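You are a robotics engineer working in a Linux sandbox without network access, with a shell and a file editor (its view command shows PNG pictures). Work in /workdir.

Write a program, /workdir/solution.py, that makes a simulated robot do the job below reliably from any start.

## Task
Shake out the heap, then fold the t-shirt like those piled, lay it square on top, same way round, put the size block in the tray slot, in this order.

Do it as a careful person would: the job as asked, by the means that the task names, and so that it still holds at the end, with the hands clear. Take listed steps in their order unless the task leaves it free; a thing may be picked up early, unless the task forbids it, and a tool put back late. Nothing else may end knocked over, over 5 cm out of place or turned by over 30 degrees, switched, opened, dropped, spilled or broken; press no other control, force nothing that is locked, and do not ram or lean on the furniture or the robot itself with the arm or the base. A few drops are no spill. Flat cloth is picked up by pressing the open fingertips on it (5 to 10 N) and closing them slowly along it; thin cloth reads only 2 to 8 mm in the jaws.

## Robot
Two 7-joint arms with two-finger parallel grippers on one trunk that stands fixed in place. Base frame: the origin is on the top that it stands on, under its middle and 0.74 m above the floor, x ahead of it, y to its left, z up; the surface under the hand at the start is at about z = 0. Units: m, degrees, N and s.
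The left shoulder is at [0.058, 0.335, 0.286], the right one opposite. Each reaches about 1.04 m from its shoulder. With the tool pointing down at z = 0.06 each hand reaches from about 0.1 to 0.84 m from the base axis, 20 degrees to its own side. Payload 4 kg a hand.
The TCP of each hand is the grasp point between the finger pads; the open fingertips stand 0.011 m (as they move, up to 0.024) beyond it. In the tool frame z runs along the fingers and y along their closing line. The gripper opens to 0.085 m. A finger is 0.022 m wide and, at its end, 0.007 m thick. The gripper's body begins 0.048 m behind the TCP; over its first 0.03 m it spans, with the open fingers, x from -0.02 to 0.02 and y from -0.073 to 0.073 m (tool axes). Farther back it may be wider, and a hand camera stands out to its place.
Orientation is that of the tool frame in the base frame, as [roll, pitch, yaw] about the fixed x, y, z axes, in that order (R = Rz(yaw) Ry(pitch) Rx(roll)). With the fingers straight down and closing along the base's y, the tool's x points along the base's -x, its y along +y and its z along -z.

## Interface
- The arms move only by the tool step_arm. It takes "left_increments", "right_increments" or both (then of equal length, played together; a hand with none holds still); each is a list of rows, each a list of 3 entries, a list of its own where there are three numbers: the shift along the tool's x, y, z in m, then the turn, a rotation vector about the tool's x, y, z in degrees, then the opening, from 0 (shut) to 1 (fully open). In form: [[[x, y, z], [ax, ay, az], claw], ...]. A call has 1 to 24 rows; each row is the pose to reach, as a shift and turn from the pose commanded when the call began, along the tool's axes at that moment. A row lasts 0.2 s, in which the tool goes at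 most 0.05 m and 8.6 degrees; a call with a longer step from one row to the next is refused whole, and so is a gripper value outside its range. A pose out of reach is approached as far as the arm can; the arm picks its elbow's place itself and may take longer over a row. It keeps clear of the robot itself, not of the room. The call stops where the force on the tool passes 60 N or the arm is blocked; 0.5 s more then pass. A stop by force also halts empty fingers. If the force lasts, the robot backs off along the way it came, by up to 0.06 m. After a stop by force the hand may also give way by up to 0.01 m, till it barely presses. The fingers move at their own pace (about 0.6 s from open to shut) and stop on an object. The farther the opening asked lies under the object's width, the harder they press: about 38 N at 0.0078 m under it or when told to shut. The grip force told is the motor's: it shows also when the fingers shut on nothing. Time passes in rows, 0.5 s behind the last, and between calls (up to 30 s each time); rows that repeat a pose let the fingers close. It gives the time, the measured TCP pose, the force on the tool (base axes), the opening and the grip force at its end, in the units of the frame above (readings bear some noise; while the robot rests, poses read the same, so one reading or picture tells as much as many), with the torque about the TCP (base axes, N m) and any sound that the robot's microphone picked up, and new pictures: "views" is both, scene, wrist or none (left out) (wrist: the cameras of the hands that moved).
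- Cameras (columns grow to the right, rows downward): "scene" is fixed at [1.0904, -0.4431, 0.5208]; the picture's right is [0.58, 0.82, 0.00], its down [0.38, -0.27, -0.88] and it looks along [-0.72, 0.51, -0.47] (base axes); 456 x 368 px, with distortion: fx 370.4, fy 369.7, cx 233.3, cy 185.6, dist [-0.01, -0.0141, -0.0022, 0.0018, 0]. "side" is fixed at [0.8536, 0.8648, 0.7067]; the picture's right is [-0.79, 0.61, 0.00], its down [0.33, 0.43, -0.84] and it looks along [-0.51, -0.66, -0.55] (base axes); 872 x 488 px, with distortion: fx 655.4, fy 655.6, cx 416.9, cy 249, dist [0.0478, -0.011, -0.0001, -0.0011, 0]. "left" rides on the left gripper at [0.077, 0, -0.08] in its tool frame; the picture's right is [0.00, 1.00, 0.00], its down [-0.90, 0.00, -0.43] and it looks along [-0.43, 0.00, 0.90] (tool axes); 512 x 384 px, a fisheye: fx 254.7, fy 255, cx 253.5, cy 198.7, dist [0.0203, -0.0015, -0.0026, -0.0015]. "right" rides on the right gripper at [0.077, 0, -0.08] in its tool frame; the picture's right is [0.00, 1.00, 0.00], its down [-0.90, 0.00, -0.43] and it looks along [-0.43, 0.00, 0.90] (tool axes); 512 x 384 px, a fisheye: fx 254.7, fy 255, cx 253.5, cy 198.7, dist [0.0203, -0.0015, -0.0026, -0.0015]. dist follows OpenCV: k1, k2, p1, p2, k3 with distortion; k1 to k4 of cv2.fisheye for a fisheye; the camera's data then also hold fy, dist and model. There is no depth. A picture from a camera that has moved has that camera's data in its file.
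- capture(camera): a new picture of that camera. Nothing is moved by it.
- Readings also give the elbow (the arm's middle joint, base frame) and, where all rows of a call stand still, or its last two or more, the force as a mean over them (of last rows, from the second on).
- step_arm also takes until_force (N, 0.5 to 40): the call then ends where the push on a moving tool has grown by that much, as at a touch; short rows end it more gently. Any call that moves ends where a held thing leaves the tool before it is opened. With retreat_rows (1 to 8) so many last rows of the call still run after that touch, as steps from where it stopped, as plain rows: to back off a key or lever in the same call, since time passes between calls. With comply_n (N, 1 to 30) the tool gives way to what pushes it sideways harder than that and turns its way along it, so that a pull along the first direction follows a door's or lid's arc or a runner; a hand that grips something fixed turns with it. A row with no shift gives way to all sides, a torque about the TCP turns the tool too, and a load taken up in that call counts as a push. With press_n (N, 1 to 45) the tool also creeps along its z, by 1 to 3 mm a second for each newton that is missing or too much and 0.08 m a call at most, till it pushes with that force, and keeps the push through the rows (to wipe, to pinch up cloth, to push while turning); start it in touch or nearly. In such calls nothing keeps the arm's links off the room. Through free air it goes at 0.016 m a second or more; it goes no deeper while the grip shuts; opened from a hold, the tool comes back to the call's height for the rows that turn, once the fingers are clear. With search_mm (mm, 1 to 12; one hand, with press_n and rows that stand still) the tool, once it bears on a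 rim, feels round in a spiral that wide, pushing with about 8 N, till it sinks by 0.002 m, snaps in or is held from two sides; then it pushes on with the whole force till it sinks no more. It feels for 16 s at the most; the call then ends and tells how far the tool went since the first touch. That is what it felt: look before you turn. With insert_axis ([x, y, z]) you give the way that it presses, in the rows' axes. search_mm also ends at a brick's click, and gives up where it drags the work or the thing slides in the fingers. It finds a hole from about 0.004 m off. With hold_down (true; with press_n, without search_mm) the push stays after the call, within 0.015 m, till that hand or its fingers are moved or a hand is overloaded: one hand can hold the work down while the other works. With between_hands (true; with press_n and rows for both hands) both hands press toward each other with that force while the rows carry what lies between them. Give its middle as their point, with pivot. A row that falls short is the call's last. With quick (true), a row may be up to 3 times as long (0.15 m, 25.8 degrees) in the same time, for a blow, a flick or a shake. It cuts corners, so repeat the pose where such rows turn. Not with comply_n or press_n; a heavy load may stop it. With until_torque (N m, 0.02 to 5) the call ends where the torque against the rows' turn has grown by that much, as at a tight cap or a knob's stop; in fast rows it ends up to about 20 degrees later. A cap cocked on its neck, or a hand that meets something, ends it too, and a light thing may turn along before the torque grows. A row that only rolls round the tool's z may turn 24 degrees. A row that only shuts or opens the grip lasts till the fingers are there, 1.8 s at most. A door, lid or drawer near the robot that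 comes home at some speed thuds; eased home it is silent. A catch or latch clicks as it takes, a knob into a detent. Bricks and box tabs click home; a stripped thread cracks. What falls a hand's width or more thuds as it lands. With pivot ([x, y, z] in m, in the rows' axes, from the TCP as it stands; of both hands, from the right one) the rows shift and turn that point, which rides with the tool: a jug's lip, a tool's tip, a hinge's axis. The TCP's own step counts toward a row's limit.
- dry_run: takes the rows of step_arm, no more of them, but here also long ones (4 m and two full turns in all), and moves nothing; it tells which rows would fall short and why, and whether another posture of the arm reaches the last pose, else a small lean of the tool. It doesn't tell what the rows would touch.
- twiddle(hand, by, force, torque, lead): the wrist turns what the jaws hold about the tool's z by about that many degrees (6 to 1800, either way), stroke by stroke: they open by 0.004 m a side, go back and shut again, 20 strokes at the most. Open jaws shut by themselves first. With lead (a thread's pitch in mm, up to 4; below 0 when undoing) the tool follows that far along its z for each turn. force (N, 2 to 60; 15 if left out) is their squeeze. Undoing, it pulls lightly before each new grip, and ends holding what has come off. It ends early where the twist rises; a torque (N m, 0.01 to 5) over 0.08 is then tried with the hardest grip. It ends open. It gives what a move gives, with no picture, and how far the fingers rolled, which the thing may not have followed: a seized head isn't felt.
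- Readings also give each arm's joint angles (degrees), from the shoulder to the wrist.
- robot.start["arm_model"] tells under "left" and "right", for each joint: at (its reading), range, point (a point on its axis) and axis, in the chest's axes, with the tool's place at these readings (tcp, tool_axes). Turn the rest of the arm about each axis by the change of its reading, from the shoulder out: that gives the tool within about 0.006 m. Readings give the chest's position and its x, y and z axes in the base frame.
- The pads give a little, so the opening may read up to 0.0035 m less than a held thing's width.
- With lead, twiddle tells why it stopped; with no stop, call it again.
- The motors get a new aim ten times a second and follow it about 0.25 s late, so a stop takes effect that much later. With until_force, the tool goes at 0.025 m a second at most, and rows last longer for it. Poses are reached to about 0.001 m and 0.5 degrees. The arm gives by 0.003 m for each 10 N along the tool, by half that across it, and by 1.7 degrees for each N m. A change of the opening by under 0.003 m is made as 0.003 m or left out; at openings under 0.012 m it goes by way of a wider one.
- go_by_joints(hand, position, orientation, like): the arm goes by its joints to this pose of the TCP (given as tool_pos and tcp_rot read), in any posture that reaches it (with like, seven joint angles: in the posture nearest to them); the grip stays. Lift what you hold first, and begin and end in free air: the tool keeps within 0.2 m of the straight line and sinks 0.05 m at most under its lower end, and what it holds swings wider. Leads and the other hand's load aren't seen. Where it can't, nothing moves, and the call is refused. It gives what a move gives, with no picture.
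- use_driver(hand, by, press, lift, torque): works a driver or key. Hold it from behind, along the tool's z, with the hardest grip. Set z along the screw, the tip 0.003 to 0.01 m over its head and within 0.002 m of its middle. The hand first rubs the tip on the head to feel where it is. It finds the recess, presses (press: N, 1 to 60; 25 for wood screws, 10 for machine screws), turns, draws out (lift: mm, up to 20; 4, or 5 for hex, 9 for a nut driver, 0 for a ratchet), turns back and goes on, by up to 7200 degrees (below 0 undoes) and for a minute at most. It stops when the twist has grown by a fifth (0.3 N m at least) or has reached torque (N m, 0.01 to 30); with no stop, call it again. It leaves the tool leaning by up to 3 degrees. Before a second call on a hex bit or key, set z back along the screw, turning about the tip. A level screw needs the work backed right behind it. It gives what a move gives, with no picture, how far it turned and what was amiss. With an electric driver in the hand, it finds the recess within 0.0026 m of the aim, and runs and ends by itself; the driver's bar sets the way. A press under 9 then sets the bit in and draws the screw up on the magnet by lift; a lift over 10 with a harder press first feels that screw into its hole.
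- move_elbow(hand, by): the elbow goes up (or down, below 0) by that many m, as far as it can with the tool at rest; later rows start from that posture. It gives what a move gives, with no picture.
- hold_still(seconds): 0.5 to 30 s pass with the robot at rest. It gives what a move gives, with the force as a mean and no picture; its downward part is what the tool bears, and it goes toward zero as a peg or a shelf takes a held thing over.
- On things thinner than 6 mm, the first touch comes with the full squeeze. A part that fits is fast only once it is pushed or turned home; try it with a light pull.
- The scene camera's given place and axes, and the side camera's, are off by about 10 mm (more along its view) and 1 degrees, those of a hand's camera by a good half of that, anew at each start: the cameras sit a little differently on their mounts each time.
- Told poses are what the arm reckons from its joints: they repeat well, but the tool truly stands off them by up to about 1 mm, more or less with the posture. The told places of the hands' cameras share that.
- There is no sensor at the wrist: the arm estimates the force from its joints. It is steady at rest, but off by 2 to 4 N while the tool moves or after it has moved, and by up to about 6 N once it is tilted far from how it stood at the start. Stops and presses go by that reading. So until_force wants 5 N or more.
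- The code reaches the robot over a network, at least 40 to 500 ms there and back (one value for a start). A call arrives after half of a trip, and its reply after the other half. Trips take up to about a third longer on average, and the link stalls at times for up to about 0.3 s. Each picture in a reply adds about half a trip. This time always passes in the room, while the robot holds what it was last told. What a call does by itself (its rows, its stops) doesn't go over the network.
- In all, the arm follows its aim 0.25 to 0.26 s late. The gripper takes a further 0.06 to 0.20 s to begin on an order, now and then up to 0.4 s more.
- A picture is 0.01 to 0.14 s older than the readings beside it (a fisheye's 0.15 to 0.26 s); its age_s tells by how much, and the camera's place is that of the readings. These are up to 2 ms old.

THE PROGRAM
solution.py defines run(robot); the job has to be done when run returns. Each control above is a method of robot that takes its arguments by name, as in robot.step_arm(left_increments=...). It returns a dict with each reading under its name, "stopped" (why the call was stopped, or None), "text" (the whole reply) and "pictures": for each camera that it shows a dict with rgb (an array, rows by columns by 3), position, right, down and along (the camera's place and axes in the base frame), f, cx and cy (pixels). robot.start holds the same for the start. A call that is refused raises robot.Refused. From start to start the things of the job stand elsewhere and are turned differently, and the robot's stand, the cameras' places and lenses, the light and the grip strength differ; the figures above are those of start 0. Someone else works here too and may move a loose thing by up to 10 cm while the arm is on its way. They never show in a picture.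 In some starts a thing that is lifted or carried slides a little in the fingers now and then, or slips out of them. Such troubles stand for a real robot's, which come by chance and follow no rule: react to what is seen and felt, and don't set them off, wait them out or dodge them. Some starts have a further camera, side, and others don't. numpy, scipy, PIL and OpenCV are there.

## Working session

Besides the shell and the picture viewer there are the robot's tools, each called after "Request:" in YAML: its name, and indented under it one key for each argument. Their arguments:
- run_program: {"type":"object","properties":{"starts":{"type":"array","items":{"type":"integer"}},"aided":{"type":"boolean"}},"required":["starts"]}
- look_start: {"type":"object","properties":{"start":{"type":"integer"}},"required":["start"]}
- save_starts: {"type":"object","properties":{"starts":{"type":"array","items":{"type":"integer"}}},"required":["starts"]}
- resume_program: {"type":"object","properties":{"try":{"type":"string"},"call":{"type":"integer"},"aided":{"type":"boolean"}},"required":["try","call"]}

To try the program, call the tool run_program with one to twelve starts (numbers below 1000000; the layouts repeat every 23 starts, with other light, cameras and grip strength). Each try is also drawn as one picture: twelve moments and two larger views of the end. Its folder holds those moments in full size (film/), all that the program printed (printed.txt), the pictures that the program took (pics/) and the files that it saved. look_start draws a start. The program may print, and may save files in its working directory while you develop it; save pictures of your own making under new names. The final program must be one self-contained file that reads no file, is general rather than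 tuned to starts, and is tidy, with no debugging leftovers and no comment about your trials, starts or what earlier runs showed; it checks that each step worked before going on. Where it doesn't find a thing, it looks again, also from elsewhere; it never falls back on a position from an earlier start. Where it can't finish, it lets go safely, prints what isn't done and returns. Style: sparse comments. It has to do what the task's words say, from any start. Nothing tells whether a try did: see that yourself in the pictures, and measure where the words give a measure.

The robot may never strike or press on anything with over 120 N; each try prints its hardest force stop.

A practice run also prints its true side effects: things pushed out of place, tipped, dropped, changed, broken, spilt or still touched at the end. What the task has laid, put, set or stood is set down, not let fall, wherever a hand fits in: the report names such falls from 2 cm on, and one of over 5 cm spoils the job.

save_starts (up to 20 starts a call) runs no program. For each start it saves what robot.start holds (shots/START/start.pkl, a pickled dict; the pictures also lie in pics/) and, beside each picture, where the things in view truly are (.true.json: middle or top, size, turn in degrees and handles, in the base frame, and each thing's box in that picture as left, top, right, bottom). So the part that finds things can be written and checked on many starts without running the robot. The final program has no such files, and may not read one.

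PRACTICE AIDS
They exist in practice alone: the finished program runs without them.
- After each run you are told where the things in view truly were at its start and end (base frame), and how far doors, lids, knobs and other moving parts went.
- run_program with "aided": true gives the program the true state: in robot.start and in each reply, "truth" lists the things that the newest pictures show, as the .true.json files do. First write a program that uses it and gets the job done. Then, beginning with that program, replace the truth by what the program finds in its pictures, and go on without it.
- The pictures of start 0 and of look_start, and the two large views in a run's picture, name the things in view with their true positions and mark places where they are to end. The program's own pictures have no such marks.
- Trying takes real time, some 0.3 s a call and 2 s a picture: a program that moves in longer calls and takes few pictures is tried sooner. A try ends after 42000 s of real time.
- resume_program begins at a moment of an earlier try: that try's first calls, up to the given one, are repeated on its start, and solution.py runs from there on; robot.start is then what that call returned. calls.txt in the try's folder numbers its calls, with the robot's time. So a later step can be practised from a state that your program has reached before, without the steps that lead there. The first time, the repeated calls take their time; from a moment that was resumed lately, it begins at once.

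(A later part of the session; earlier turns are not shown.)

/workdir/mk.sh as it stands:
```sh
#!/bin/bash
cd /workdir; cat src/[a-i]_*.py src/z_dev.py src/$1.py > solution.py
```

```bash
cd /workdir && cat src/c_find.py src/e_cell.py src/h_block.py
```

```text
# ---------------------------------------------------------------- finding things

ROOM = Grid((0.45, 0.1), 1.0, 0.005)


def map_table(views):
    """How far each place of ROOM is inside the table's edge, and where the table is bare."""
    bare = np.zeros(ROOM.xy.shape[:2], bool)
    for view in views:
        for blob in ROOM.blobs(ROOM.opened(view.mask("table", ROOM, 0.0), 0.01), 0.03):
            bare |= blob
    wide = ROOM.blobs(ROOM.opened(bare, 0.065), 0.2)
    if not wide:
        return None
    frame, size = box_around(ROOM.xy[wide[0]])
    inside = -box_distance(frame.local(ROOM.xy), size / 2)
    return inside, bare & (inside > 0)


def rough_tray(views):
    """The tray's frame, and whether all of it shows."""
    blue, cloth = (np.any([view.mask(kind, ROOM, TRAY_Z) for view in views], axis=0) for kind in ("tray", "cloth"))
    blue = ROOM.opened(blue, 0.005)
    trays = [blob & blue for blob in ROOM.blobs(ROOM.closed(blue | cloth, 0.01), 0.02)]
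    trays = [tray for tray in trays if tray.sum() * ROOM.step ** 2 > 0.008 and (ROOM.hull(tray) & cloth).sum() > 400]
    if not trays:
        return None, False
    frame, size = box_around(ROOM.xy[max(trays, key=np.sum)])
    return frame, np.abs(size - 2 * TRAY_HALF).max() < 0.03


def rim_pixels(view, tray, search):
    """Pixels on the tray's outline, looked for this far to each side of where it should be."""
    steps = np.linspace(-search, search, 41)
    found = []
    for side in range(4):
        out, half = TRAY_HALF[side % 2], TRAY_HALF[1 - side % 2] - 0.025
        across = np.stack(np.meshgrid(out + steps, np.linspace(-half, half, 25)), -1)
        uv, seen = view.pixels(tray.moved(turn=90 * side).world(across), TRAY_Z)
        red, blue = (cv2.remap(np.float32(image), np.float32(uv), None, cv2.INTER_LINEAR)
                     for image in (view.rgb[..., 0], view.colour("tray")))
        table = cv2.remap(np.float32(view.rgb[..., 2] > 0.45), np.float32(uv), None, cv2.INTER_LINEAR)
        rise = ndimage.gaussian_filter1d(red, 1.5, order=1)
        for i, k in enumerate(rise.argmax(1)):
            if seen[i].all() and 3 < k < 37 and blue[i, :k].max() > 0.9 and blue[i, k + 3:].max() < 0.5 and table[i, k + 3] > 0.9:
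                weights = np.maximum(rise[i] - 0.6 * rise[i, k], 0)
                found.append(weights @ uv[i] / weights.sum())
    return np.reshape(found, (-1, 2))


def fit_tray(views, tray, tray_slack=0.05, mount_slack=0.2):
    """The tray's place from its outline; with slack in the camera's mount, the views get that corrected too."""
    mount = views[0].mount
    slack = np.r_[np.array([1, 1, 300]) * tray_slack, 0.001, 0.001, np.repeat([0.003, 0.0055], 3) * mount_slack]
    for search in (0.022, 0.012, 0.008):
        rims = [(view, rim_pixels(view, tray, search)) for view in views]
        on_sides = np.concatenate([np.abs(tray.local(view.places(uv, TRAY_Z))) > TRAY_HALF - 0.024 for view, uv in rims])
        if on_sides.sum(0).min() < 4:
            return None

        def misses(x):
            change = x * slack
            gaps = [np.minimum(*(box_distance(tray.moved(*change[:3]).local(view.places(uv, z, mount + change[5:])), TRAY_HALF + change[3:5])
                                 for z in (0.002, TRAY_Z))) for view, uv in rims]
            return np.r_[np.concatenate(gaps) / 0.001, x]

        fit = least_squares(misses, np.zeros(11), loss="soft_l1", x_scale="jac")
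        tray = tray.moved(*(fit.x * slack)[:3])
        for view in views:
            view.mount = mount + (fit.x * slack)[5:]
    return tray if np.median(np.abs(fit.fun[:-11])) < 1.5 else None


def collar_strength(view, neck, z):
    """How much darker than its surroundings the seam of a front neckline is, below this neck."""
    grid = Grid(neck.origin, 0.14, 0.001)
    level = np.log(view.plan(grid, z)[..., 0] + 0.02)
    line = cv2.GaussianBlur(level, (0, 0), 4) - cv2.GaussianBlur(level, (0, 0), 1.5)
    t = np.radians(np.linspace(-55, 55, 40))
    return max(np.percentile(grid.sample(line, neck.world(np.c_[bottom + 0.06 * (1 - np.cos(t)), side + 0.06 * np.sin(t)])), 30)
               for bottom in np.arange(-0.075, -0.038, 0.001) for side in np.arange(-0.012, 0.013, 0.002))


def stack_outline(view, tray, z):
    """The points of the cloth that lies on the tray."""
    grid = Grid(tray.origin, 0.3, 0.0015)
    on_tray = box_distance(tray.local(grid.xy), TRAY_HALF) < 0
    for blob in grid.blobs(grid.opened(view.mask("cloth", grid, z), 0.003), 0.02):
        if (blob & on_tray).sum() * grid.step ** 2 > 0.02:
            return grid.xy[blob]
    return None


def find_pile(view, tray):
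    """The pile's middle, pointing to its collar, and its size."""
    points = stack_outline(view, tray, PILE_Z - 0.004)
    if points is None:
        return None
    pile, size = box_around(points)
    ends = [pile, pile.moved(turn=180)]
    return max(ends, key=lambda end: collar_strength(view, end.moved(size[0] / 2 - 0.012), PILE_Z)), size


def find_block(view, around, reach, z=BLOCK[2]):
    grid = Grid(around, reach, max(0.0007, reach / 300))
    label = grid.opened(grid.closed(view.mask("label", grid, z), 0.005), 0.003)
    for blob in grid.blobs(label, 0.0018):
        frame, size = box_around(grid.xy[blob])
        if (np.abs(size - BLOCK[:2]).max() < 0.009 and blob.sum() * grid.step ** 2 > 0.75 * size.prod()
                and min(norm(frame.origin - foot) for foot in SHOULDER.values()) > 0.09):
            return frame
    return None


def block_end(view, hand, z):
    """How far the end of the held block's label stands out from the fingers, on the camera's side."""
    along, across = np.arange(0.012, 0.09, 0.0005), np.linspace(-0.013, 0.013, 14)
    uv, seen = view.pixels(hand.world(np.stack(np.meshgrid(-along, across), -1)), z)
    rgb = cv2.remap(np.float32(view.rgb), np.float32(uv), None, cv2.INTER_LINEAR)
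    white = (rgb[..., 2] > 1.02 * rgb[..., 1]) & (rgb[..., 0] > 0.68 * rgb[..., 2]) & (rgb[..., 0] > 0.4) & seen
    rows = ndimage.binary_closing(np.pad(white.mean(0) > 0.25, 4, "edge"), np.ones(4))[4:-4]
    return along[rows.argmin()] if rows[0] and not rows.all() else None


def both_sides(half):
    return np.r_[half[::-1] * (1, -1), half]


TOP_EDGE = np.r_[resample(both_sides(HALF_OUTLINE[:6]), 0.01), resample(both_sides(HALF_OUTLINE[:4]), 0.005)]
NECK_EDGE = resample(both_sides(np.r_[HALF_OUTLINE[:4], [(-0.004, 0.08)]]), 0.004)
HEM_EDGE = resample(both_sides(np.r_[HALF_OUTLINE[:8:-1], [(-0.25, HALF_WIDTH)]]), 0.015)
CHEST = np.array([(x, y) for x in (-0.06, -0.1, -0.14) for y in (-0.06, 0, 0.06)])


class Cloth:
    """The shirt's silhouette."""

    def __init__(self, view, grid, mask):
        self.view, self.grid, self.mask = view, grid, mask
        self.points, self.inside = grid.xy[mask], grid.depth(mask)
        self.centre = self.points.mean(0)

    def depth(self, points):
        return self.grid.sample(self.inside, points, -1)

    def farthest(self, xy):
        reach = norm(self.points - xy)
        return self.points[reach > reach.max() - 0.004].mean(0)

    def nearest(self, xy):
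        return self.points[norm(self.points - xy).argmin()]

    def inwards(self, xy):
        """The direction from a tip into the cloth."""
        reach = norm(self.points - xy)
        return unit(self.points[reach < reach.min() + 0.045].mean(0) - xy)

    def fit(self, edge, guess=None):
        """The neck's frame that lays these points on the outline, and their mean miss."""
        def misses(origins, angle):
            turned = Frame(np.zeros(2), angle).world
            return np.concatenate([self.depth(origins + turned(edge)), np.minimum(self.depth(origins + turned(CHEST)), 0)], -1)

        def cost(values):
            return np.minimum(np.abs(values), 0.02).sum(-1) / len(edge)

        starts = [np.r_[guess.origin, guess.angle]] if guess else []
        if not guess:
            rim = self.grid.xy[self.mask & (self.inside < self.grid.step)][::2]
            for angle in range(0, 360, 4):
                costs = cost(misses(rim[:, None], angle))
                starts.append(np.r_[rim[costs.argmin()], angle, costs.min()])
            starts = sorted(starts, key=lambda start: start[3])[:6]
        fits = [least_squares(lambda x: misses(x[:2], x[2]), start[:3], loss="cauchy", f_scale=0.003, x_scale=(1, 1, 300)) for start in starts]
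        best = min(fits, key=lambda fit: cost(fit.fun))
        return Frame(best.x[:2], best.x[2]), cost(best.fun)


def find_cloth(view, table, tray, around, z=0.006):
    """The shirt where it lies on the table."""
    grid = Grid(around, 0.55, 0.002)
    inside = ROOM.sample(table, grid.xy, -1)
    cloth = view.mask("cloth", grid, z) & (box_distance(tray.local(grid.xy), TRAY_HALF) > 0)
    for blob in grid.blobs(grid.opened(cloth, 0.003), 0.008):
        if np.mean(inside[blob] > 0) > 0.7:
            return Cloth(view, grid, ndimage.binary_fill_holes(blob))
    return None

# ---------------------------------------------------------------- looking round

class Cell:
    """What is known about the table, and the looks that find it out."""

    def __init__(self, robot):
        self.robot, self.arms = robot, Arms(robot)
        self.mount = {hand: np.zeros(6) for hand in HANDS}
        self.table = self.bare = self.tray = self.pile = self.pile_size = self.block = None

    def snap(self, hand):
        return View(self.robot.capture(camera=hand)["pictures"][hand], self.mount[hand])

    def viewpoint(self, hand, xy, distance, turn=0.0):
        """The most upright pose that has this place in the clear middle of the hand's picture."""
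        outwards = unit(xy - SHOULDER[hand])
        poses = np.array([[0, 0, 0, easy_yaw(hand, xy) + turn, *(lean * outwards), 1] for lean in range(-40, 50, 2)], float)
        poses[:, :3] = np.r_[xy, 0] - tool_axes(poses) @ (0.077 - 0.13 * distance, 0, distance - 0.104)
        cost = norm(poses[:, 4:6]) + 5000 * arm_model(hand, poses)[1].sum(1)
        return poses[cost.argmin()]

    def rest(self, hand):
        """A pose that is out of the way."""
        return at((0.36, 0.68 if hand == "left" else -0.42), 0.36, -150 if hand == "left" else -190, 1)

    def look(self, hand, xy, distance, turn=0.0):
        """Look at a place; the other hand makes way unless it holds something."""
        ways = {hand: [self.viewpoint(hand, np.asarray(xy), distance, turn), at()]}
        if not self.arms.holds(OTHER[hand]):
            ways[OTHER[hand]] = [self.rest(OTHER[hand])]
        low = [h for h in ways if self.arms.pose(h)[2] < 0.13]
        for h in ways if low else ():
            ways[h].insert(0, at(z=0.15) if h in low else at())
        self.arms.move(2.3, **ways)
        return self.snap(hand)

    def survey(self):
        views = []
        for hand in HANDS:
            self.arms.unwind(hand, (0.5, 0.42 if hand == "left" else -0.3), 0.4)
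        for x, yaw in ((0.5, -180), (0.33, -135), (0.58, -225)):
            self.arms.move(2.3, left=[at((x, 0.42), 0.4, -360 - yaw), at()], right=[at((x, -0.25), 0.4, yaw), at()])
            views += [self.snap(hand) for hand in HANDS]
            table, (tray, _) = map_table(views), rough_tray(views)
            if len(views) > 2 and table and tray:
                break
        else:
            raise Trouble("the table with the tray was not found")
        views += self.calibrate(tray)
        views.append(self.look("left", self.tray.origin, 0.45))
        if fit_tray(views[-1:], self.tray, tray_slack=0.001, mount_slack=1):
            self.mount["left"] = views[-1].mount
        self.table, self.bare = map_table(views)
        self.block = next(filter(None, (find_block(view, self.tray.origin, 0.5) for view in views[::-1])), None)
        self.look_at_pile()

    def calibrate(self, tray):
        """Look at the tray with the wrist turned three ways, to learn how the camera is mounted."""
        for distance in (0.46, 0.55, 0.42):
            views = [self.look("right", tray.origin, distance)]
            seen, whole = rough_tray(views)
            tray = seen or tray
            if whole:
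                views += [self.look("right", tray.origin, 0.36, turn) for turn in (-85, 85)]
                self.tray = fit_tray(views, tray, mount_slack=1)
                if self.tray:
                    self.mount["right"] = views[0].mount
                    return views
        raise Trouble("the tray could not be measured")

    def look_at_pile(self):
        for distance, turn in ((0.42, 0), (0.55, 40), (0.55, -40)):
            view = self.look("right", self.tray.origin, distance, turn)
            tray, whole = rough_tray([view])
            tray = fit_tray([view], tray) if whole else None
            found = tray and find_pile(view, tray)
            if found:
                self.pile, self.pile_size = found
                slot_is_ahead = tray.local(self.pile.origin)[0] < 0
                self.tray = tray.moved(turn=0 if slot_is_ahead else 180)
                return view
            self.tray = rough_tray([view])[0] or self.tray
        raise Trouble("the pile was not found")

    def refresh_tray(self, view):
        tray = fit_tray([view], self.tray)
        self.tray = tray or self.tray
        return tray


# ---------------------------------------------------------------- the size block

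class BlockWork:
    GRIP_Z = 0.0105  # the fingertips stay above the slot's rim

    def __init__(self, cell):
        self.cell, self.arms = cell, cell.arms

    def slot(self):
        return self.cell.tray.moved(SLOT_OFFSET, turn=90)

    def find(self):
        cell = self.cell
        places = [(cell.block.origin, 0.3, 0)] if cell.block else []
        places += [(cell.tray.world((-0.2, 0)), 0.45, turn) for turn in (0, 70)]
        places += [(cell.tray.origin, 0.5, -60), (np.array([0.42, 0.1]), 0.5, 0), (np.array([0.25, -0.1]), 0.45, -70)]
        for xy, distance, turn in places:
            cell.block = find_block(cell.look("right", xy, distance, turn), xy, distance)
            if cell.block:
                return cell.block
        raise Trouble("the size block was not found")

    def grip_pose(self, block):
        """The pose for gripping the block across, from which the slot can be reached too."""
        slot, best = self.slot(), []
        for shift in (0.0, 0.015, -0.015):
            for half_turn in (0, 180):
                turn = nearest(slot.angle - block.angle, 0, 180)
                turn -= half_turn * np.sign(turn)
                stages = [{"right": np.r_[block.world((shift, 0)), self.GRIP_Z, 0]},
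                          {"right": np.r_[slot.world((shift, 0)), self.GRIP_Z, turn]}]
                poses, cost = self.arms.choose(stages, {"right": block.angle + 90}, yaws=180)
                best.append((cost + 60 * abs(shift), poses["right"], turn))
        _, pose, turn = min(best, key=lambda option: option[0])
        pose[2] += 0.011 * np.sin(np.radians(norm(pose[4:6])))
        pose[6] = 0.62
        return pose, turn

    def pick_up(self, block):
        """Gives the gripping pose, the block's frame at that moment and the turn to the slot."""
        for _ in range(3):
            pose, turn = self.grip_pose(block)
            above = back_off(pose, 0.06)
            self.arms.move(2, right=[at(above[:2], 0.16, above[3], above[6], above[4:6]), above, at()])
            seen = find_block(self.cell.snap("right"), block.origin, 0.17)
            if not seen:
                return None
            still = norm(seen.origin - block.origin) < 0.008 and abs(nearest(seen.angle - block.angle, 0, 180)) < 6
            block = self.cell.block = seen
            if still:
                pose, turn = self.grip_pose(block)
                if not self.arms.move(right=[back_off(pose, 0.03)]) or not self.arms.move(right=pose, until_force=10):
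                    return None
                self.arms.move(right=[at(claw=0.2), at()])
                return (self.arms.pose("right"), block, turn) if self.gripped() else None
        return None

    def gripped(self):
        return abs(self.arms.width("right") - BLOCK[1]) < 0.006

    def set_down(self, grip, block, turn):
        """Lower the block into the slot; says whether it went down to the slot's floor."""
        cell, arms = self.cell, self.arms
        held = Frame(grip[:2], grip[3])
        offset, lean = held.local(block.origin) * (1, 0), Frame(np.zeros(2), grip[3]).local(grip[4:6])

        def over_slot(height, along=0.0, across=0.0):
            slot = self.slot().moved(along, across)
            hand = Frame(np.zeros(2), nearest(slot.angle, grip[3] + turn, 180))
            return at(slot.origin - hand.world(offset), grip[2] + SLOT_Z + height, hand.angle, None, hand.world(lean))

        arms.move(right=[back_off(grip, 0.04), at(z=0.15, lean=grip[4:6]), over_slot(0.14), at()])
        for across in (0.0, 0.003, -0.003, 0.0):
            if not self.gripped():
                return False
            view = cell.snap("right")
            if not cell.refresh_tray(view):
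                return False
            pose = arms.pose("right")
            end = block_end(view, Frame(pose[:2], pose[3]), pose[2] - grip[2] + BLOCK[2])
            if end:
                offset = np.array([BLOCK[0] / 2 - end, 0])
            arms.move(right=[over_slot(0.1, 0, across), over_slot(0.02, 0, across)])
            arms.move(0.25, right=over_slot(-0.003, 0, across), until_force=6)
            if arms.pose("right")[2] < grip[2] + SLOT_Z + 0.005:
                return True
            arms.move(right=[over_slot(0.14), at()])
        return False

    def let_go(self):
        pose = self.arms.pose("right")
        self.arms.move(right=[at(claw=0.52), at()])
        self.arms.move(right=[at(z=pose[2] + 0.04, lean=pose[4:6]), at(z=0.16, lean=pose[4:6])])

    def is_home(self):
        slot = self.slot()
        view = self.cell.look("right", slot.origin, 0.3)
        self.cell.refresh_tray(view)
        block = find_block(view, slot.origin, 0.2, BLOCK[2] + SLOT_Z)
        self.cell.block = block or self.cell.block
        corners = block and self.slot().local(block.world(BLOCK[:2] / 2 * [(1, 1), (1, -1), (-1, 1), (-1, -1)]))
        return bool(block) and (np.abs(corners) < (0.057, 0.024)).all()

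    def run(self):
        cell = self.cell
        self.arms.boxes = FIXED + [(cell.pile, cell.pile_size / 2, PILE_Z + 0.03)]
        for _ in range(5):
            held = self.pick_up(self.find())
            if held and not self.set_down(*held) and self.gripped():
                grip = held[0]
                self.arms.move(right=[at(grip[:2], 0.15, grip[3], None, grip[4:6]), back_off(grip, 0.02)])
                self.arms.move(0.25, right=grip, until_force=6)
            self.let_go()
            if held and self.is_home():
                return
            cell.look_at_pile()
        raise Trouble("the size block is not in the slot")
```

```bash
cd /workdir && ./mk.sh x3 && python -c "import ast;ast.parse(open('solution.py').read())" && wc -l solution.py
```

```text
1146 solution.py
```

Request:
run_program:
  starts: [0,1,2,5,7,9,12,13,15,17,19,22]
  aided: true

```text
start 0: the program ran to its end; ended at 263 s after 109 calls; force stops 0; side effects: club tee is still touched; picture: runs/011_start0/film.png
truly, at the start (base frame, m): orange club t-shirt middle [0.277, 0.545, 0.034], its own corners (two of the hem, then the upper outer ends) [[0.254, 0.48, 0.002], [0.273, 0.532, 0.001], [0.375, 0.54, 0.001], [0.18, 0.517, 0.005]], the middle of its top edge [0.313, 0.63, 0.002], 21% lying open; size block middle [0.3, -0.134, 0.011], turned -12.0 degrees; tray slot top [0.703, -0.209, 0.004], turned 89.0 degrees; folded orange club t-shirt middle [0.54, -0.203, 0.035], turned 90.0 degrees; folded orange club t-shirt middle [0.546, -0.208, 0.014], turned 87.0 degrees; shirt tray middle [0.569, -0.206, 0.007], turned 89.0 degrees
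truly, at the end (base frame, m): orange club t-shirt middle [0.455, 0.139, 0.178], its own corners (two of the hem, then the upper outer ends) [[0.503, 0.086, 0.084], [0.436, 0.231, 0.082], [0.439, 0.163, 0.071], [0.444, 0.138, 0.13]], the middle of its top edge [0.444, 0.121, 0.068], 11% lying open; size block middle [0.3, -0.134, 0.011], turned -12.0 degrees; tray slot top [0.703, -0.209, 0.004], turned 89.0 degrees; folded orange club t-shirt middle [0.54, -0.203, 0.035], turned 90.0 degrees; folded orange club t-shirt middle [0.546, -0.208, 0.014], turned 87.0 degrees; shirt tray middle [0.569, -0.206, 0.007], turned 89.0 degrees
EXC

start 1: the program ran to its end; ended at 226 s after 97 calls; force stops 0; side effects: none; picture: runs/011_start1/film.png
truly, at the start (base frame, m): orange club t-shirt middle [0.186, 0.61, 0.034], its own corners (two of the hem, then the upper outer ends) [[0.182, 0.541, 0.002], [0.186, 0.596, 0.001], [0.281, 0.632, 0.001], [0.101, 0.555, 0.005]], the middle of its top edge [0.197, 0.701, 0.002], 21% lying open; size block middle [0.302, -0.176, 0.011], turned 18.0 degrees; tray slot top [0.678, -0.126, 0.004], turned 100.0 degrees; folded orange club t-shirt middle [0.517, -0.151, 0.035], turned 101.0 degrees; folded orange club t-shirt middle [0.524, -0.155, 0.014], turned 99.0 degrees
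truly, at the end (base frame, m): orange club t-shirt middle [0.551, -0.146, 0.059], its own corners (two of the hem, then the upper outer ends) [[0.543, -0.257, 0.017], [0.488, -0.164, 0.054], [0.472, -0.183, 0.057], [0.493, -0.176, 0.061]], the middle of its top edge [0.431, -0.159, 0.047], 31% lying open; size block middle [0.302, -0.176, 0.011], turned 18.0 degrees; tray slot top [0.678, -0.126, 0.004], turned 100.0 degrees; folded orange club t-shirt middle [0.517, -0.151, 0.035], turned 101.0 degrees; folded orange club t-shirt middle [0.524, -0.155, 0.014], turned 99.0 degrees; shirt tray middle [0.547, -0.149, 0.007], turned 100.0 degrees; green cloth middle [0.277, -0.35, 0.021], its own corners [[0.242, -0.266, 0.023], [0.369, -0.306, 0.003], [0.309, -0.326, 0.043], [0.184, -0.337, 0.001]], 30% lying open
done

start 2: the program ran to its end; ended at 208 s after 97 calls; force stops 0; side effects: none; picture: runs/011_start2/film.png
truly, at the start (base frame, m): orange club t-shirt middle [0.262, 0.543, 0.034], its own corners (two of the hem, then the upper outer ends) [[0.27, 0.474, 0.002], [0.264, 0.53, 0.001], [0.352, 0.582, 0.001], [0.188, 0.475, 0.005]], the middle of its top edge [0.257, 0.635, 0.002], 20% lying open; size block middle [0.325, -0.16, 0.011], turned 84.0 degrees; tray slot top [0.685, -0.224, 0.004], turned 83.0 degrees; folded orange club t-shirt middle [0.523, -0.201, 0.035], turned 84.0 degrees; folded orange club t-shirt middle [0.529, -0.207, 0.014], turned 82.0 degrees; shirt tray middle [0.553, -0.208, 0.007], turned 83.0 degrees
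truly, at the end (base frame, m): orange club t-shirt middle [0.547, -0.202, 0.06], its own corners (two of the hem, then the upper outer ends) [[0.456, -0.296, 0.049], [0.464, -0.176, 0.06], [0.487, -0.218, 0.05], [0.47, -0.205, 0.058]], the middle of its top edge [0.439, -0.158, 0.047], 30% lying open; size block middle [0.325, -0.16, 0.011], turned 84.0 degrees; tray slot top [0.685, -0.224, 0.004], turned 83.0 degrees; folded orange club t-shirt middle [0.524, -0.201, 0.035], turned 84.0 degrees; folded orange club t-shirt middle [0.529, -0.207, 0.014], turned 82.0 degrees; shirt tray middle [0.553, -0.208, 0.007], turned 83.0 degrees; green cloth middle [0.277, -0.35, 0.021], its own corners [[0.242, -0.266, 0.023], [0.369, -0.306, 0.003], [0.309, -0.326, 0.043], [0.184, -0.337, 0.001]], 30% lying open
done

start 5: the program ran to its end; ended at 231 s after 86 calls; force stops 0; side effects: club tee is still touched; picture: runs/011_start5/film.png
truly, at the start (base frame, m): orange club t-shirt middle [0.203, 0.603, 0.034], its own corners (two of the hem, then the upper outer ends) [[0.19, 0.535, 0.002], [0.201, 0.59, 0.001], [0.301, 0.613, 0.001], [0.111, 0.56, 0.005]], the middle of its top edge [0.226, 0.692, 0.002], 21% lying open; size block middle [0.332, -0.14, 0.011], turned -91.0 degrees; tray slot top [0.687, -0.132, 0.004], turned 94.0 degrees; folded orange club t-shirt middle [0.524, -0.14, 0.035], turned 95.0 degrees; folded orange club t-shirt middle [0.53, -0.145, 0.014], turned 92.0 degrees; shirt tray middle [0.554, -0.141, 0.007], turned 94.0 degrees
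truly, at the end (base frame, m): orange club t-shirt middle [0.232, 0.266, 0.25], its own corners (two of the hem, then the upper outer ends) [[0.202, 0.31, 0.144], [0.213, 0.51, 0.347], [0.23, 0.369, 0.049], [0.214, 0.018, 0.369]], the middle of its top edge [0.261, 0.136, 0.166], 17% lying open; size block middle [0.332, -0.14, 0.011], turned -91.0 degrees; tray slot top [0.687, -0.132, 0.004], turned 94.0 degrees
EXC

start 7: the program ran to its end; ended at 207 s after 97 calls; force stops 0; side effects: none; picture: runs/011_start7/film.png
truly, at the start (base frame, m): orange club t-shirt middle [0.241, 0.311, 0.034], its own corners (two of the hem, then the upper outer ends) [[0.245, 0.242, 0.002], [0.243, 0.298, 0.001], [0.334, 0.344, 0.001], [0.163, 0.248, 0.005]], the middle of its top edge [0.242, 0.403, 0.002], 21% lying open; size block middle [0.247, -0.489, 0.011], turned 22.0 degrees; tray slot top [0.615, -0.452, 0.004], turned 92.0 degrees; green cloth middle [0.227, -0.65, 0.021], its own corners [[0.192, -0.566, 0.023], [0.319, -0.606, 0.003], [0.259, -0.626, 0.043], [0.134, -0.637, 0.001]], 30% lying open; folded orange club t-shirt middle [0.452, -0.456, 0.035], turned 94.0 degrees; folded orange club t-shirt middle [0.458, -0.461, 0.014], turned 91.0 degrees; shirt tray middle [0.482, -0.458, 0.007], turned 92.0 degrees
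truly, at the end (base frame, m): orange club t-shirt middle [0.472, -0.453, 0.059], its own corners (two of the hem, then the upper outer ends) [[0.396, -0.528, 0.055], [0.392, -0.4, 0.051], [0.414, -0.494, 0.051], [0.402, -0.444, 0.066]], the middle of its top edge [0.359, -0.443, 0.047], 29% lying open; size block middle [0.247, -0.489, 0.011], turned 22.0 degrees; tray slot top [0.615, -0.452, 0.004], turned 92.0 degrees; folded orange club t-shirt middle [0.452, -0.456, 0.035], turned 94.0 degrees; folded orange club t-shirt middle [0.458, -0.461, 0.014], turned 91.0 degrees; shirt tray middle [0.482, -0.458, 0.007], turned 92.0 degrees; green cloth middle [0.227, -0.65, 0.021], its own corners [[0.192, -0.566, 0.023], [0.319, -0.606, 0.003], [0.259, -0.626, 0.043], [0.134, -0.637, 0.001]], 30% lying open
done

start 9: the program ran to its end; ended at 186 s after 97 calls; force stops 0; side effects: none; picture: runs/011_start9/film.png
truly, at the start (base frame, m): orange club t-shirt middle [0.56, 0.573, 0.034], its own corners (two of the hem, then the upper outer ends) [[0.519, 0.517, 0.002], [0.553, 0.561, 0.001], [0.653, 0.539, 0.001], [0.459, 0.574, 0.005]], the middle of its top edge [0.619, 0.643, 0.002], 21% lying open; size block middle [0.087, -0.055, 0.011], turned 45.0 degrees; tray slot top [0.371, -0.261, 0.004], turned 50.0 degrees; folded orange club t-shirt middle [0.247, -0.154, 0.035], turned 52.0 degrees; folded orange club t-shirt middle [0.249, -0.163, 0.014], turned 49.0 degrees; shirt tray middle [0.268, -0.176, 0.007], turned 50.0 degrees
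truly, at the end (base frame, m): orange club t-shirt middle [0.267, -0.171, 0.058], its own corners (two of the hem, then the upper outer ends) [[0.175, -0.157, 0.063], [0.223, -0.078, 0.05], [0.2, -0.14, 0.053], [0.208, -0.148, 0.064]], the middle of its top edge [0.189, -0.093, 0.047], 29% lying open; size block middle [0.087, -0.055, 0.011], turned 45.0 degrees; tray slot top [0.371, -0.261, 0.004], turned 50.0 degrees; folded orange club t-shirt middle [0.248, -0.154, 0.035], turned 52.0 degrees; folded orange club t-shirt middle [0.249, -0.163, 0.014], turned 49.0 degrees; shirt tray middle [0.268, -0.176, 0.007], turned 50.0 degrees; green cloth middle [-0.051, -0.161, 0.021], its own corners [[-0.017, -0.076, 0.023], [0.044, -0.194, 0.003], [-0.012, -0.166, 0.043], [-0.108, -0.086, 0.001]], 30% lying open
done

start 12: the program ran to its end; ended at 230 s after 97 calls; force stops 0; side effects: none; picture: runs/011_start12/film.png
truly, at the start (base frame, m): orange club t-shirt middle [0.305, 0.288, 0.034], its own corners (two of the hem, then the upper outer ends) [[0.305, 0.218, 0.002], [0.306, 0.274, 0.001], [0.398, 0.316, 0.001], [0.223, 0.227, 0.005]], the middle of its top edge [0.309, 0.379, 0.002], 21% lying open; size block middle [0.317, -0.425, 0.011], turned 71.0 degrees; tray slot top [0.685, -0.483, 0.004], turned 92.0 degrees; folded orange club t-shirt middle [0.522, -0.485, 0.035], turned 93.0 degrees; folded orange club t-shirt middle [0.528, -0.49, 0.014], turned 90.0 degrees; shirt tray middle [0.552, -0.487, 0.007], turned 92.0 degrees
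truly, at the end (base frame, m): orange club t-shirt middle [0.55, -0.481, 0.057], its own corners (two of the hem, then the upper outer ends) [[0.49, -0.568, 0.053], [0.464, -0.415, 0.051], [0.488, -0.518, 0.053], [0.469, -0.503, 0.049]], the middle of its top edge [0.432, -0.455, 0.047], 32% lying open; size block middle [0.317, -0.425, 0.011], turned 71.0 degrees; tray slot top [0.685, -0.483, 0.004], turned 92.0 degrees; folded orange club t-shirt middle [0.522, -0.485, 0.035], turned 93.0 degrees; folded orange club t-shirt middle [0.528, -0.49, 0.014], turned 90.0 degrees; shirt tray middle [0.552, -0.487, 0.007], turned 92.0 degrees; green cloth middle [0.277, -0.65, 0.021], its own corners [[0.242, -0.566, 0.023], [0.369, -0.606, 0.003], [0.309, -0.626, 0.043], [0.184, -0.637, 0.001]], 30% lying open
truly, parts that move: flat brown box right lid wing turns from 90 (shut) to 0 (open) degrees: 0 at the start, 0 to 0 on the way, 0 at the end; flat brown box right side turns from 90 (shut) to 0 (open) degrees: 0 at the start, 0 to 0 on the way, 0 at the end
done

start 13: the program ran to its end; ended at 225 s after 95 calls; force stops 0; side effects: none; picture: runs/011_start13/film.png
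truly, at the start (base frame, m): orange club t-shirt middle [0.315, 0.38, 0.034], its own corners (two of the hem, then the upper outer ends) [[0.338, 0.315, 0.002], [0.32, 0.368, 0.001], [0.394, 0.438, 0.001], [0.258, 0.296, 0.005]], the middle of its top edge [0.289, 0.468, 0.002], 21% lying open; size block middle [0.299, -0.366, 0.011], turned 147.0 degrees; tray slot top [0.674, -0.344, 0.004], turned 90.0 degrees; folded orange club t-shirt middle [0.511, -0.342, 0.035], turned 92.0 degrees; folded orange club t-shirt middle [0.517, -0.348, 0.014], turned 89.0 degrees; shirt tray middle [0.541, -0.345, 0.007], turned 90.0 degrees
truly, at the end (base frame, m): orange club t-shirt middle [0.547, -0.343, 0.058], its own corners (two of the hem, then the upper outer ends) [[0.505, -0.45, 0.018], [0.479, -0.292, 0.05], [0.487, -0.358, 0.046], [0.485, -0.37, 0.059]], the middle of its top edge [0.423, -0.332, 0.047], 33% lying open; size block middle [0.299, -0.366, 0.011], turned 147.0 degrees; tray slot top [0.674, -0.344, 0.004], turned 90.0 degrees; folded orange club t-shirt middle [0.511, -0.342, 0.035], turned 91.0 degrees; folded orange club t-shirt middle [0.517, -0.348, 0.014], turned 89.0 degrees; shirt tray middle [0.541, -0.345, 0.007], turned 90.0 degrees; green cloth middle [0.277, -0.55, 0.021], its own corners [[0.242, -0.466, 0.023], [0.369, -0.506, 0.003], [0.309, -0.526, 0.043], [0.184, -0.537, 0.001]], 30% lying open
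done

start 15: the program ran to its end; ended at 200 s after 97 calls; force stops 0; side effects: none; picture: runs/011_start15/film.png
truly, at the start (base frame, m): orange club t-shirt middle [0.629, 0.521, 0.034], its own corners (two of the hem, then the upper outer ends) [[0.584, 0.469, 0.002], [0.621, 0.511, 0.001], [0.718, 0.48, 0.001], [0.528, 0.53, 0.005]], the middle of its top edge [0.693, 0.586, 0.002], 21% lying open; size block middle [0.093, -0.069, 0.011], turned -110.0 degrees; tray slot top [0.362, -0.316, 0.004], turned 46.0 degrees; folded orange club t-shirt middle [0.247, -0.199, 0.035], turned 47.0 degrees; folded orange club t-shirt middle [0.248, -0.208, 0.014], turned 44.0 degrees; shirt tray middle [0.267, -0.222, 0.007], turned 46.0 degrees
truly, at the end (base frame, m): orange club t-shirt middle [0.266, -0.211, 0.058], its own corners (two of the hem, then the upper outer ends) [[0.147, -0.262, 0.007], [0.263, -0.099, 0.05], [0.194, -0.197, 0.049], [0.25, -0.161, 0.062]], the middle of its top edge [0.184, -0.131, 0.047], 32% lying open; size block middle [0.093, -0.069, 0.011], turned -110.0 degrees; tray slot top [0.362, -0.316, 0.004], turned 46.0 degrees; folded orange club t-shirt middle [0.247, -0.199, 0.035], turned 47.0 degrees; folded orange club t-shirt middle [0.248, -0.208, 0.014], turned 44.0 degrees; shirt tray middle [0.267, -0.222, 0.007], turned 46.0 degrees; green cloth middle [-0.051, -0.161, 0.021], its own corners [[-0.017, -0.076, 0.023], [0.044, -0.194, 0.003], [-0.012, -0.166, 0.043], [-0.108, -0.086, 0.001]], 30% lying open
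done

start 17: the program ran to its end; ended at 194 s after 97 calls; force stops 0; side effects: none; picture: runs/011_start17/film.png
truly, at the start (base frame, m): orange club t-shirt middle [0.292, 0.557, 0.034], its own corners (two of the hem, then the upper outer ends) [[0.302, 0.489, 0.002], [0.295, 0.544, 0.001], [0.38, 0.599, 0.001], [0.22, 0.486, 0.005]], the middle of its top edge [0.283, 0.648, 0.002], 21% lying open; size block middle [0.3, -0.187, 0.011], turned -56.0 degrees; tray slot top [0.695, -0.196, 0.004], turned 87.0 degrees; folded orange club t-shirt middle [0.532, -0.183, 0.035], turned 88.0 degrees; folded orange club t-shirt middle [0.538, -0.189, 0.014], turned 85.0 degrees
truly, at the end (base frame, m): orange club t-shirt middle [0.561, -0.193, 0.057], its own corners (two of the hem, then the upper outer ends) [[0.49, -0.273, 0.053], [0.471, -0.156, 0.053], [0.489, -0.224, 0.055], [0.511, -0.271, 0.061]], the middle of its top edge [0.449, -0.162, 0.047], 30% lying open; size block middle [0.3, -0.187, 0.011], turned -56.0 degrees; tray slot top [0.695, -0.196, 0.004], turned 87.0 degrees; folded orange club t-shirt middle [0.532, -0.183, 0.035], turned 88.0 degrees; folded orange club t-shirt middle [0.538, -0.189, 0.014], turned 85.0 degrees; shirt tray middle [0.562, -0.188, 0.007], turned 87.0 degrees; green cloth middle [0.277, -0.35, 0.021], its own corners [[0.242, -0.266, 0.023], [0.369, -0.306, 0.003], [0.309, -0.326, 0.043], [0.184, -0.337, 0.001]], 30% lying open
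done

start 19: the program ran to its end; ended at 196 s after 97 calls; force stops 0; side effects: none; picture: runs/011_start19/film.png
truly, at the start (base frame, m): orange club t-shirt middle [0.601, 0.476, 0.034], its own corners (two of the hem, then the upper outer ends) [[0.562, 0.419, 0.002], [0.594, 0.465, 0.001], [0.694, 0.446, 0.001], [0.5, 0.474, 0.005]], the middle of its top edge [0.658, 0.548, 0.002], 21% lying open; size block middle [0.116, -0.049, 0.011], turned -173.0 degrees; tray slot top [0.378, -0.313, 0.004], turned 49.0 degrees; folded orange club t-shirt middle [0.257, -0.203, 0.035], turned 50.0 degrees; folded orange club t-shirt middle [0.258, -0.211, 0.014], turned 47.0 degrees; shirt tray middle [0.277, -0.225, 0.007], turned 49.0 degrees
truly, at the end (base frame, m): orange club t-shirt middle [0.271, -0.22, 0.059], its own corners (two of the hem, then the upper outer ends) [[0.168, -0.208, 0.06], [0.222, -0.142, 0.051], [0.223, -0.204, 0.051], [0.214, -0.18, 0.065]], the middle of its top edge [0.194, -0.138, 0.047], 29% lying open; size block middle [0.116, -0.049, 0.011], turned -173.0 degrees; tray slot top [0.378, -0.313, 0.004], turned 49.0 degrees; folded orange club t-shirt middle [0.257, -0.203, 0.035], turned 50.0 degrees; folded orange club t-shirt middle [0.258, -0.211, 0.014], turned 47.0 degrees; shirt tray middle [0.277, -0.225, 0.007], turned 49.0 degrees; green cloth middle [-0.051, -0.161, 0.021], its own corners [[-0.017, -0.076, 0.023], [0.044, -0.194, 0.003], [-0.012, -0.166, 0.043], [-0.108, -0.086, 0.001]], 30% lying open
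done

start 22: the program ran to its end; ended at 228 s after 97 calls; force stops 0; side effects: none; picture: runs/011_start22/film.png
truly, at the start (base frame, m): orange club t-shirt middle [0.24, 0.625, 0.034], its own corners (two of the hem, then the upper outer ends) [[0.263, 0.56, 0.002], [0.245, 0.613, 0.001], [0.319, 0.683, 0.001], [0.182, 0.542, 0.005]], the middle of its top edge [0.215, 0.713, 0.002], 21% lying open; size block middle [0.254, -0.059, 0.011], turned -41.0 degrees; tray slot top [0.635, -0.102, 0.004], turned 93.0 degrees; folded orange club t-shirt middle [0.472, -0.106, 0.035], turned 94.0 degrees; folded orange club t-shirt middle [0.478, -0.111, 0.014], turned 91.0 degrees; shirt tray middle [0.502, -0.108, 0.007], turned 93.0 degrees
truly, at the end (base frame, m): orange club t-shirt middle [0.48, -0.104, 0.054], its own corners (two of the hem, then the upper outer ends) [[0.419, -0.229, 0.012], [0.411, -0.024, 0.048], [0.37, -0.011, 0.025], [0.415, -0.237, 0.017]], the middle of its top edge [0.371, -0.084, 0.047], 35% lying open; size block middle [0.254, -0.059, 0.011], turned -41.0 degrees; tray slot top [0.635, -0.102, 0.004], turned 93.0 degrees; folded orange club t-shirt middle [0.472, -0.106, 0.035], turned 94.0 degrees; folded orange club t-shirt middle [0.478, -0.111, 0.014], turned 91.0 degrees; shirt tray middle [0.502, -0.108, 0.007], turned 93.0 degrees; green cloth middle [0.227, -0.3, 0.021], its own corners [[0.192, -0.216, 0.023], [0.319, -0.256, 0.003], [0.259, -0.276, 0.043], [0.134, -0.287, 0.001]], 30% lying open
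done
```

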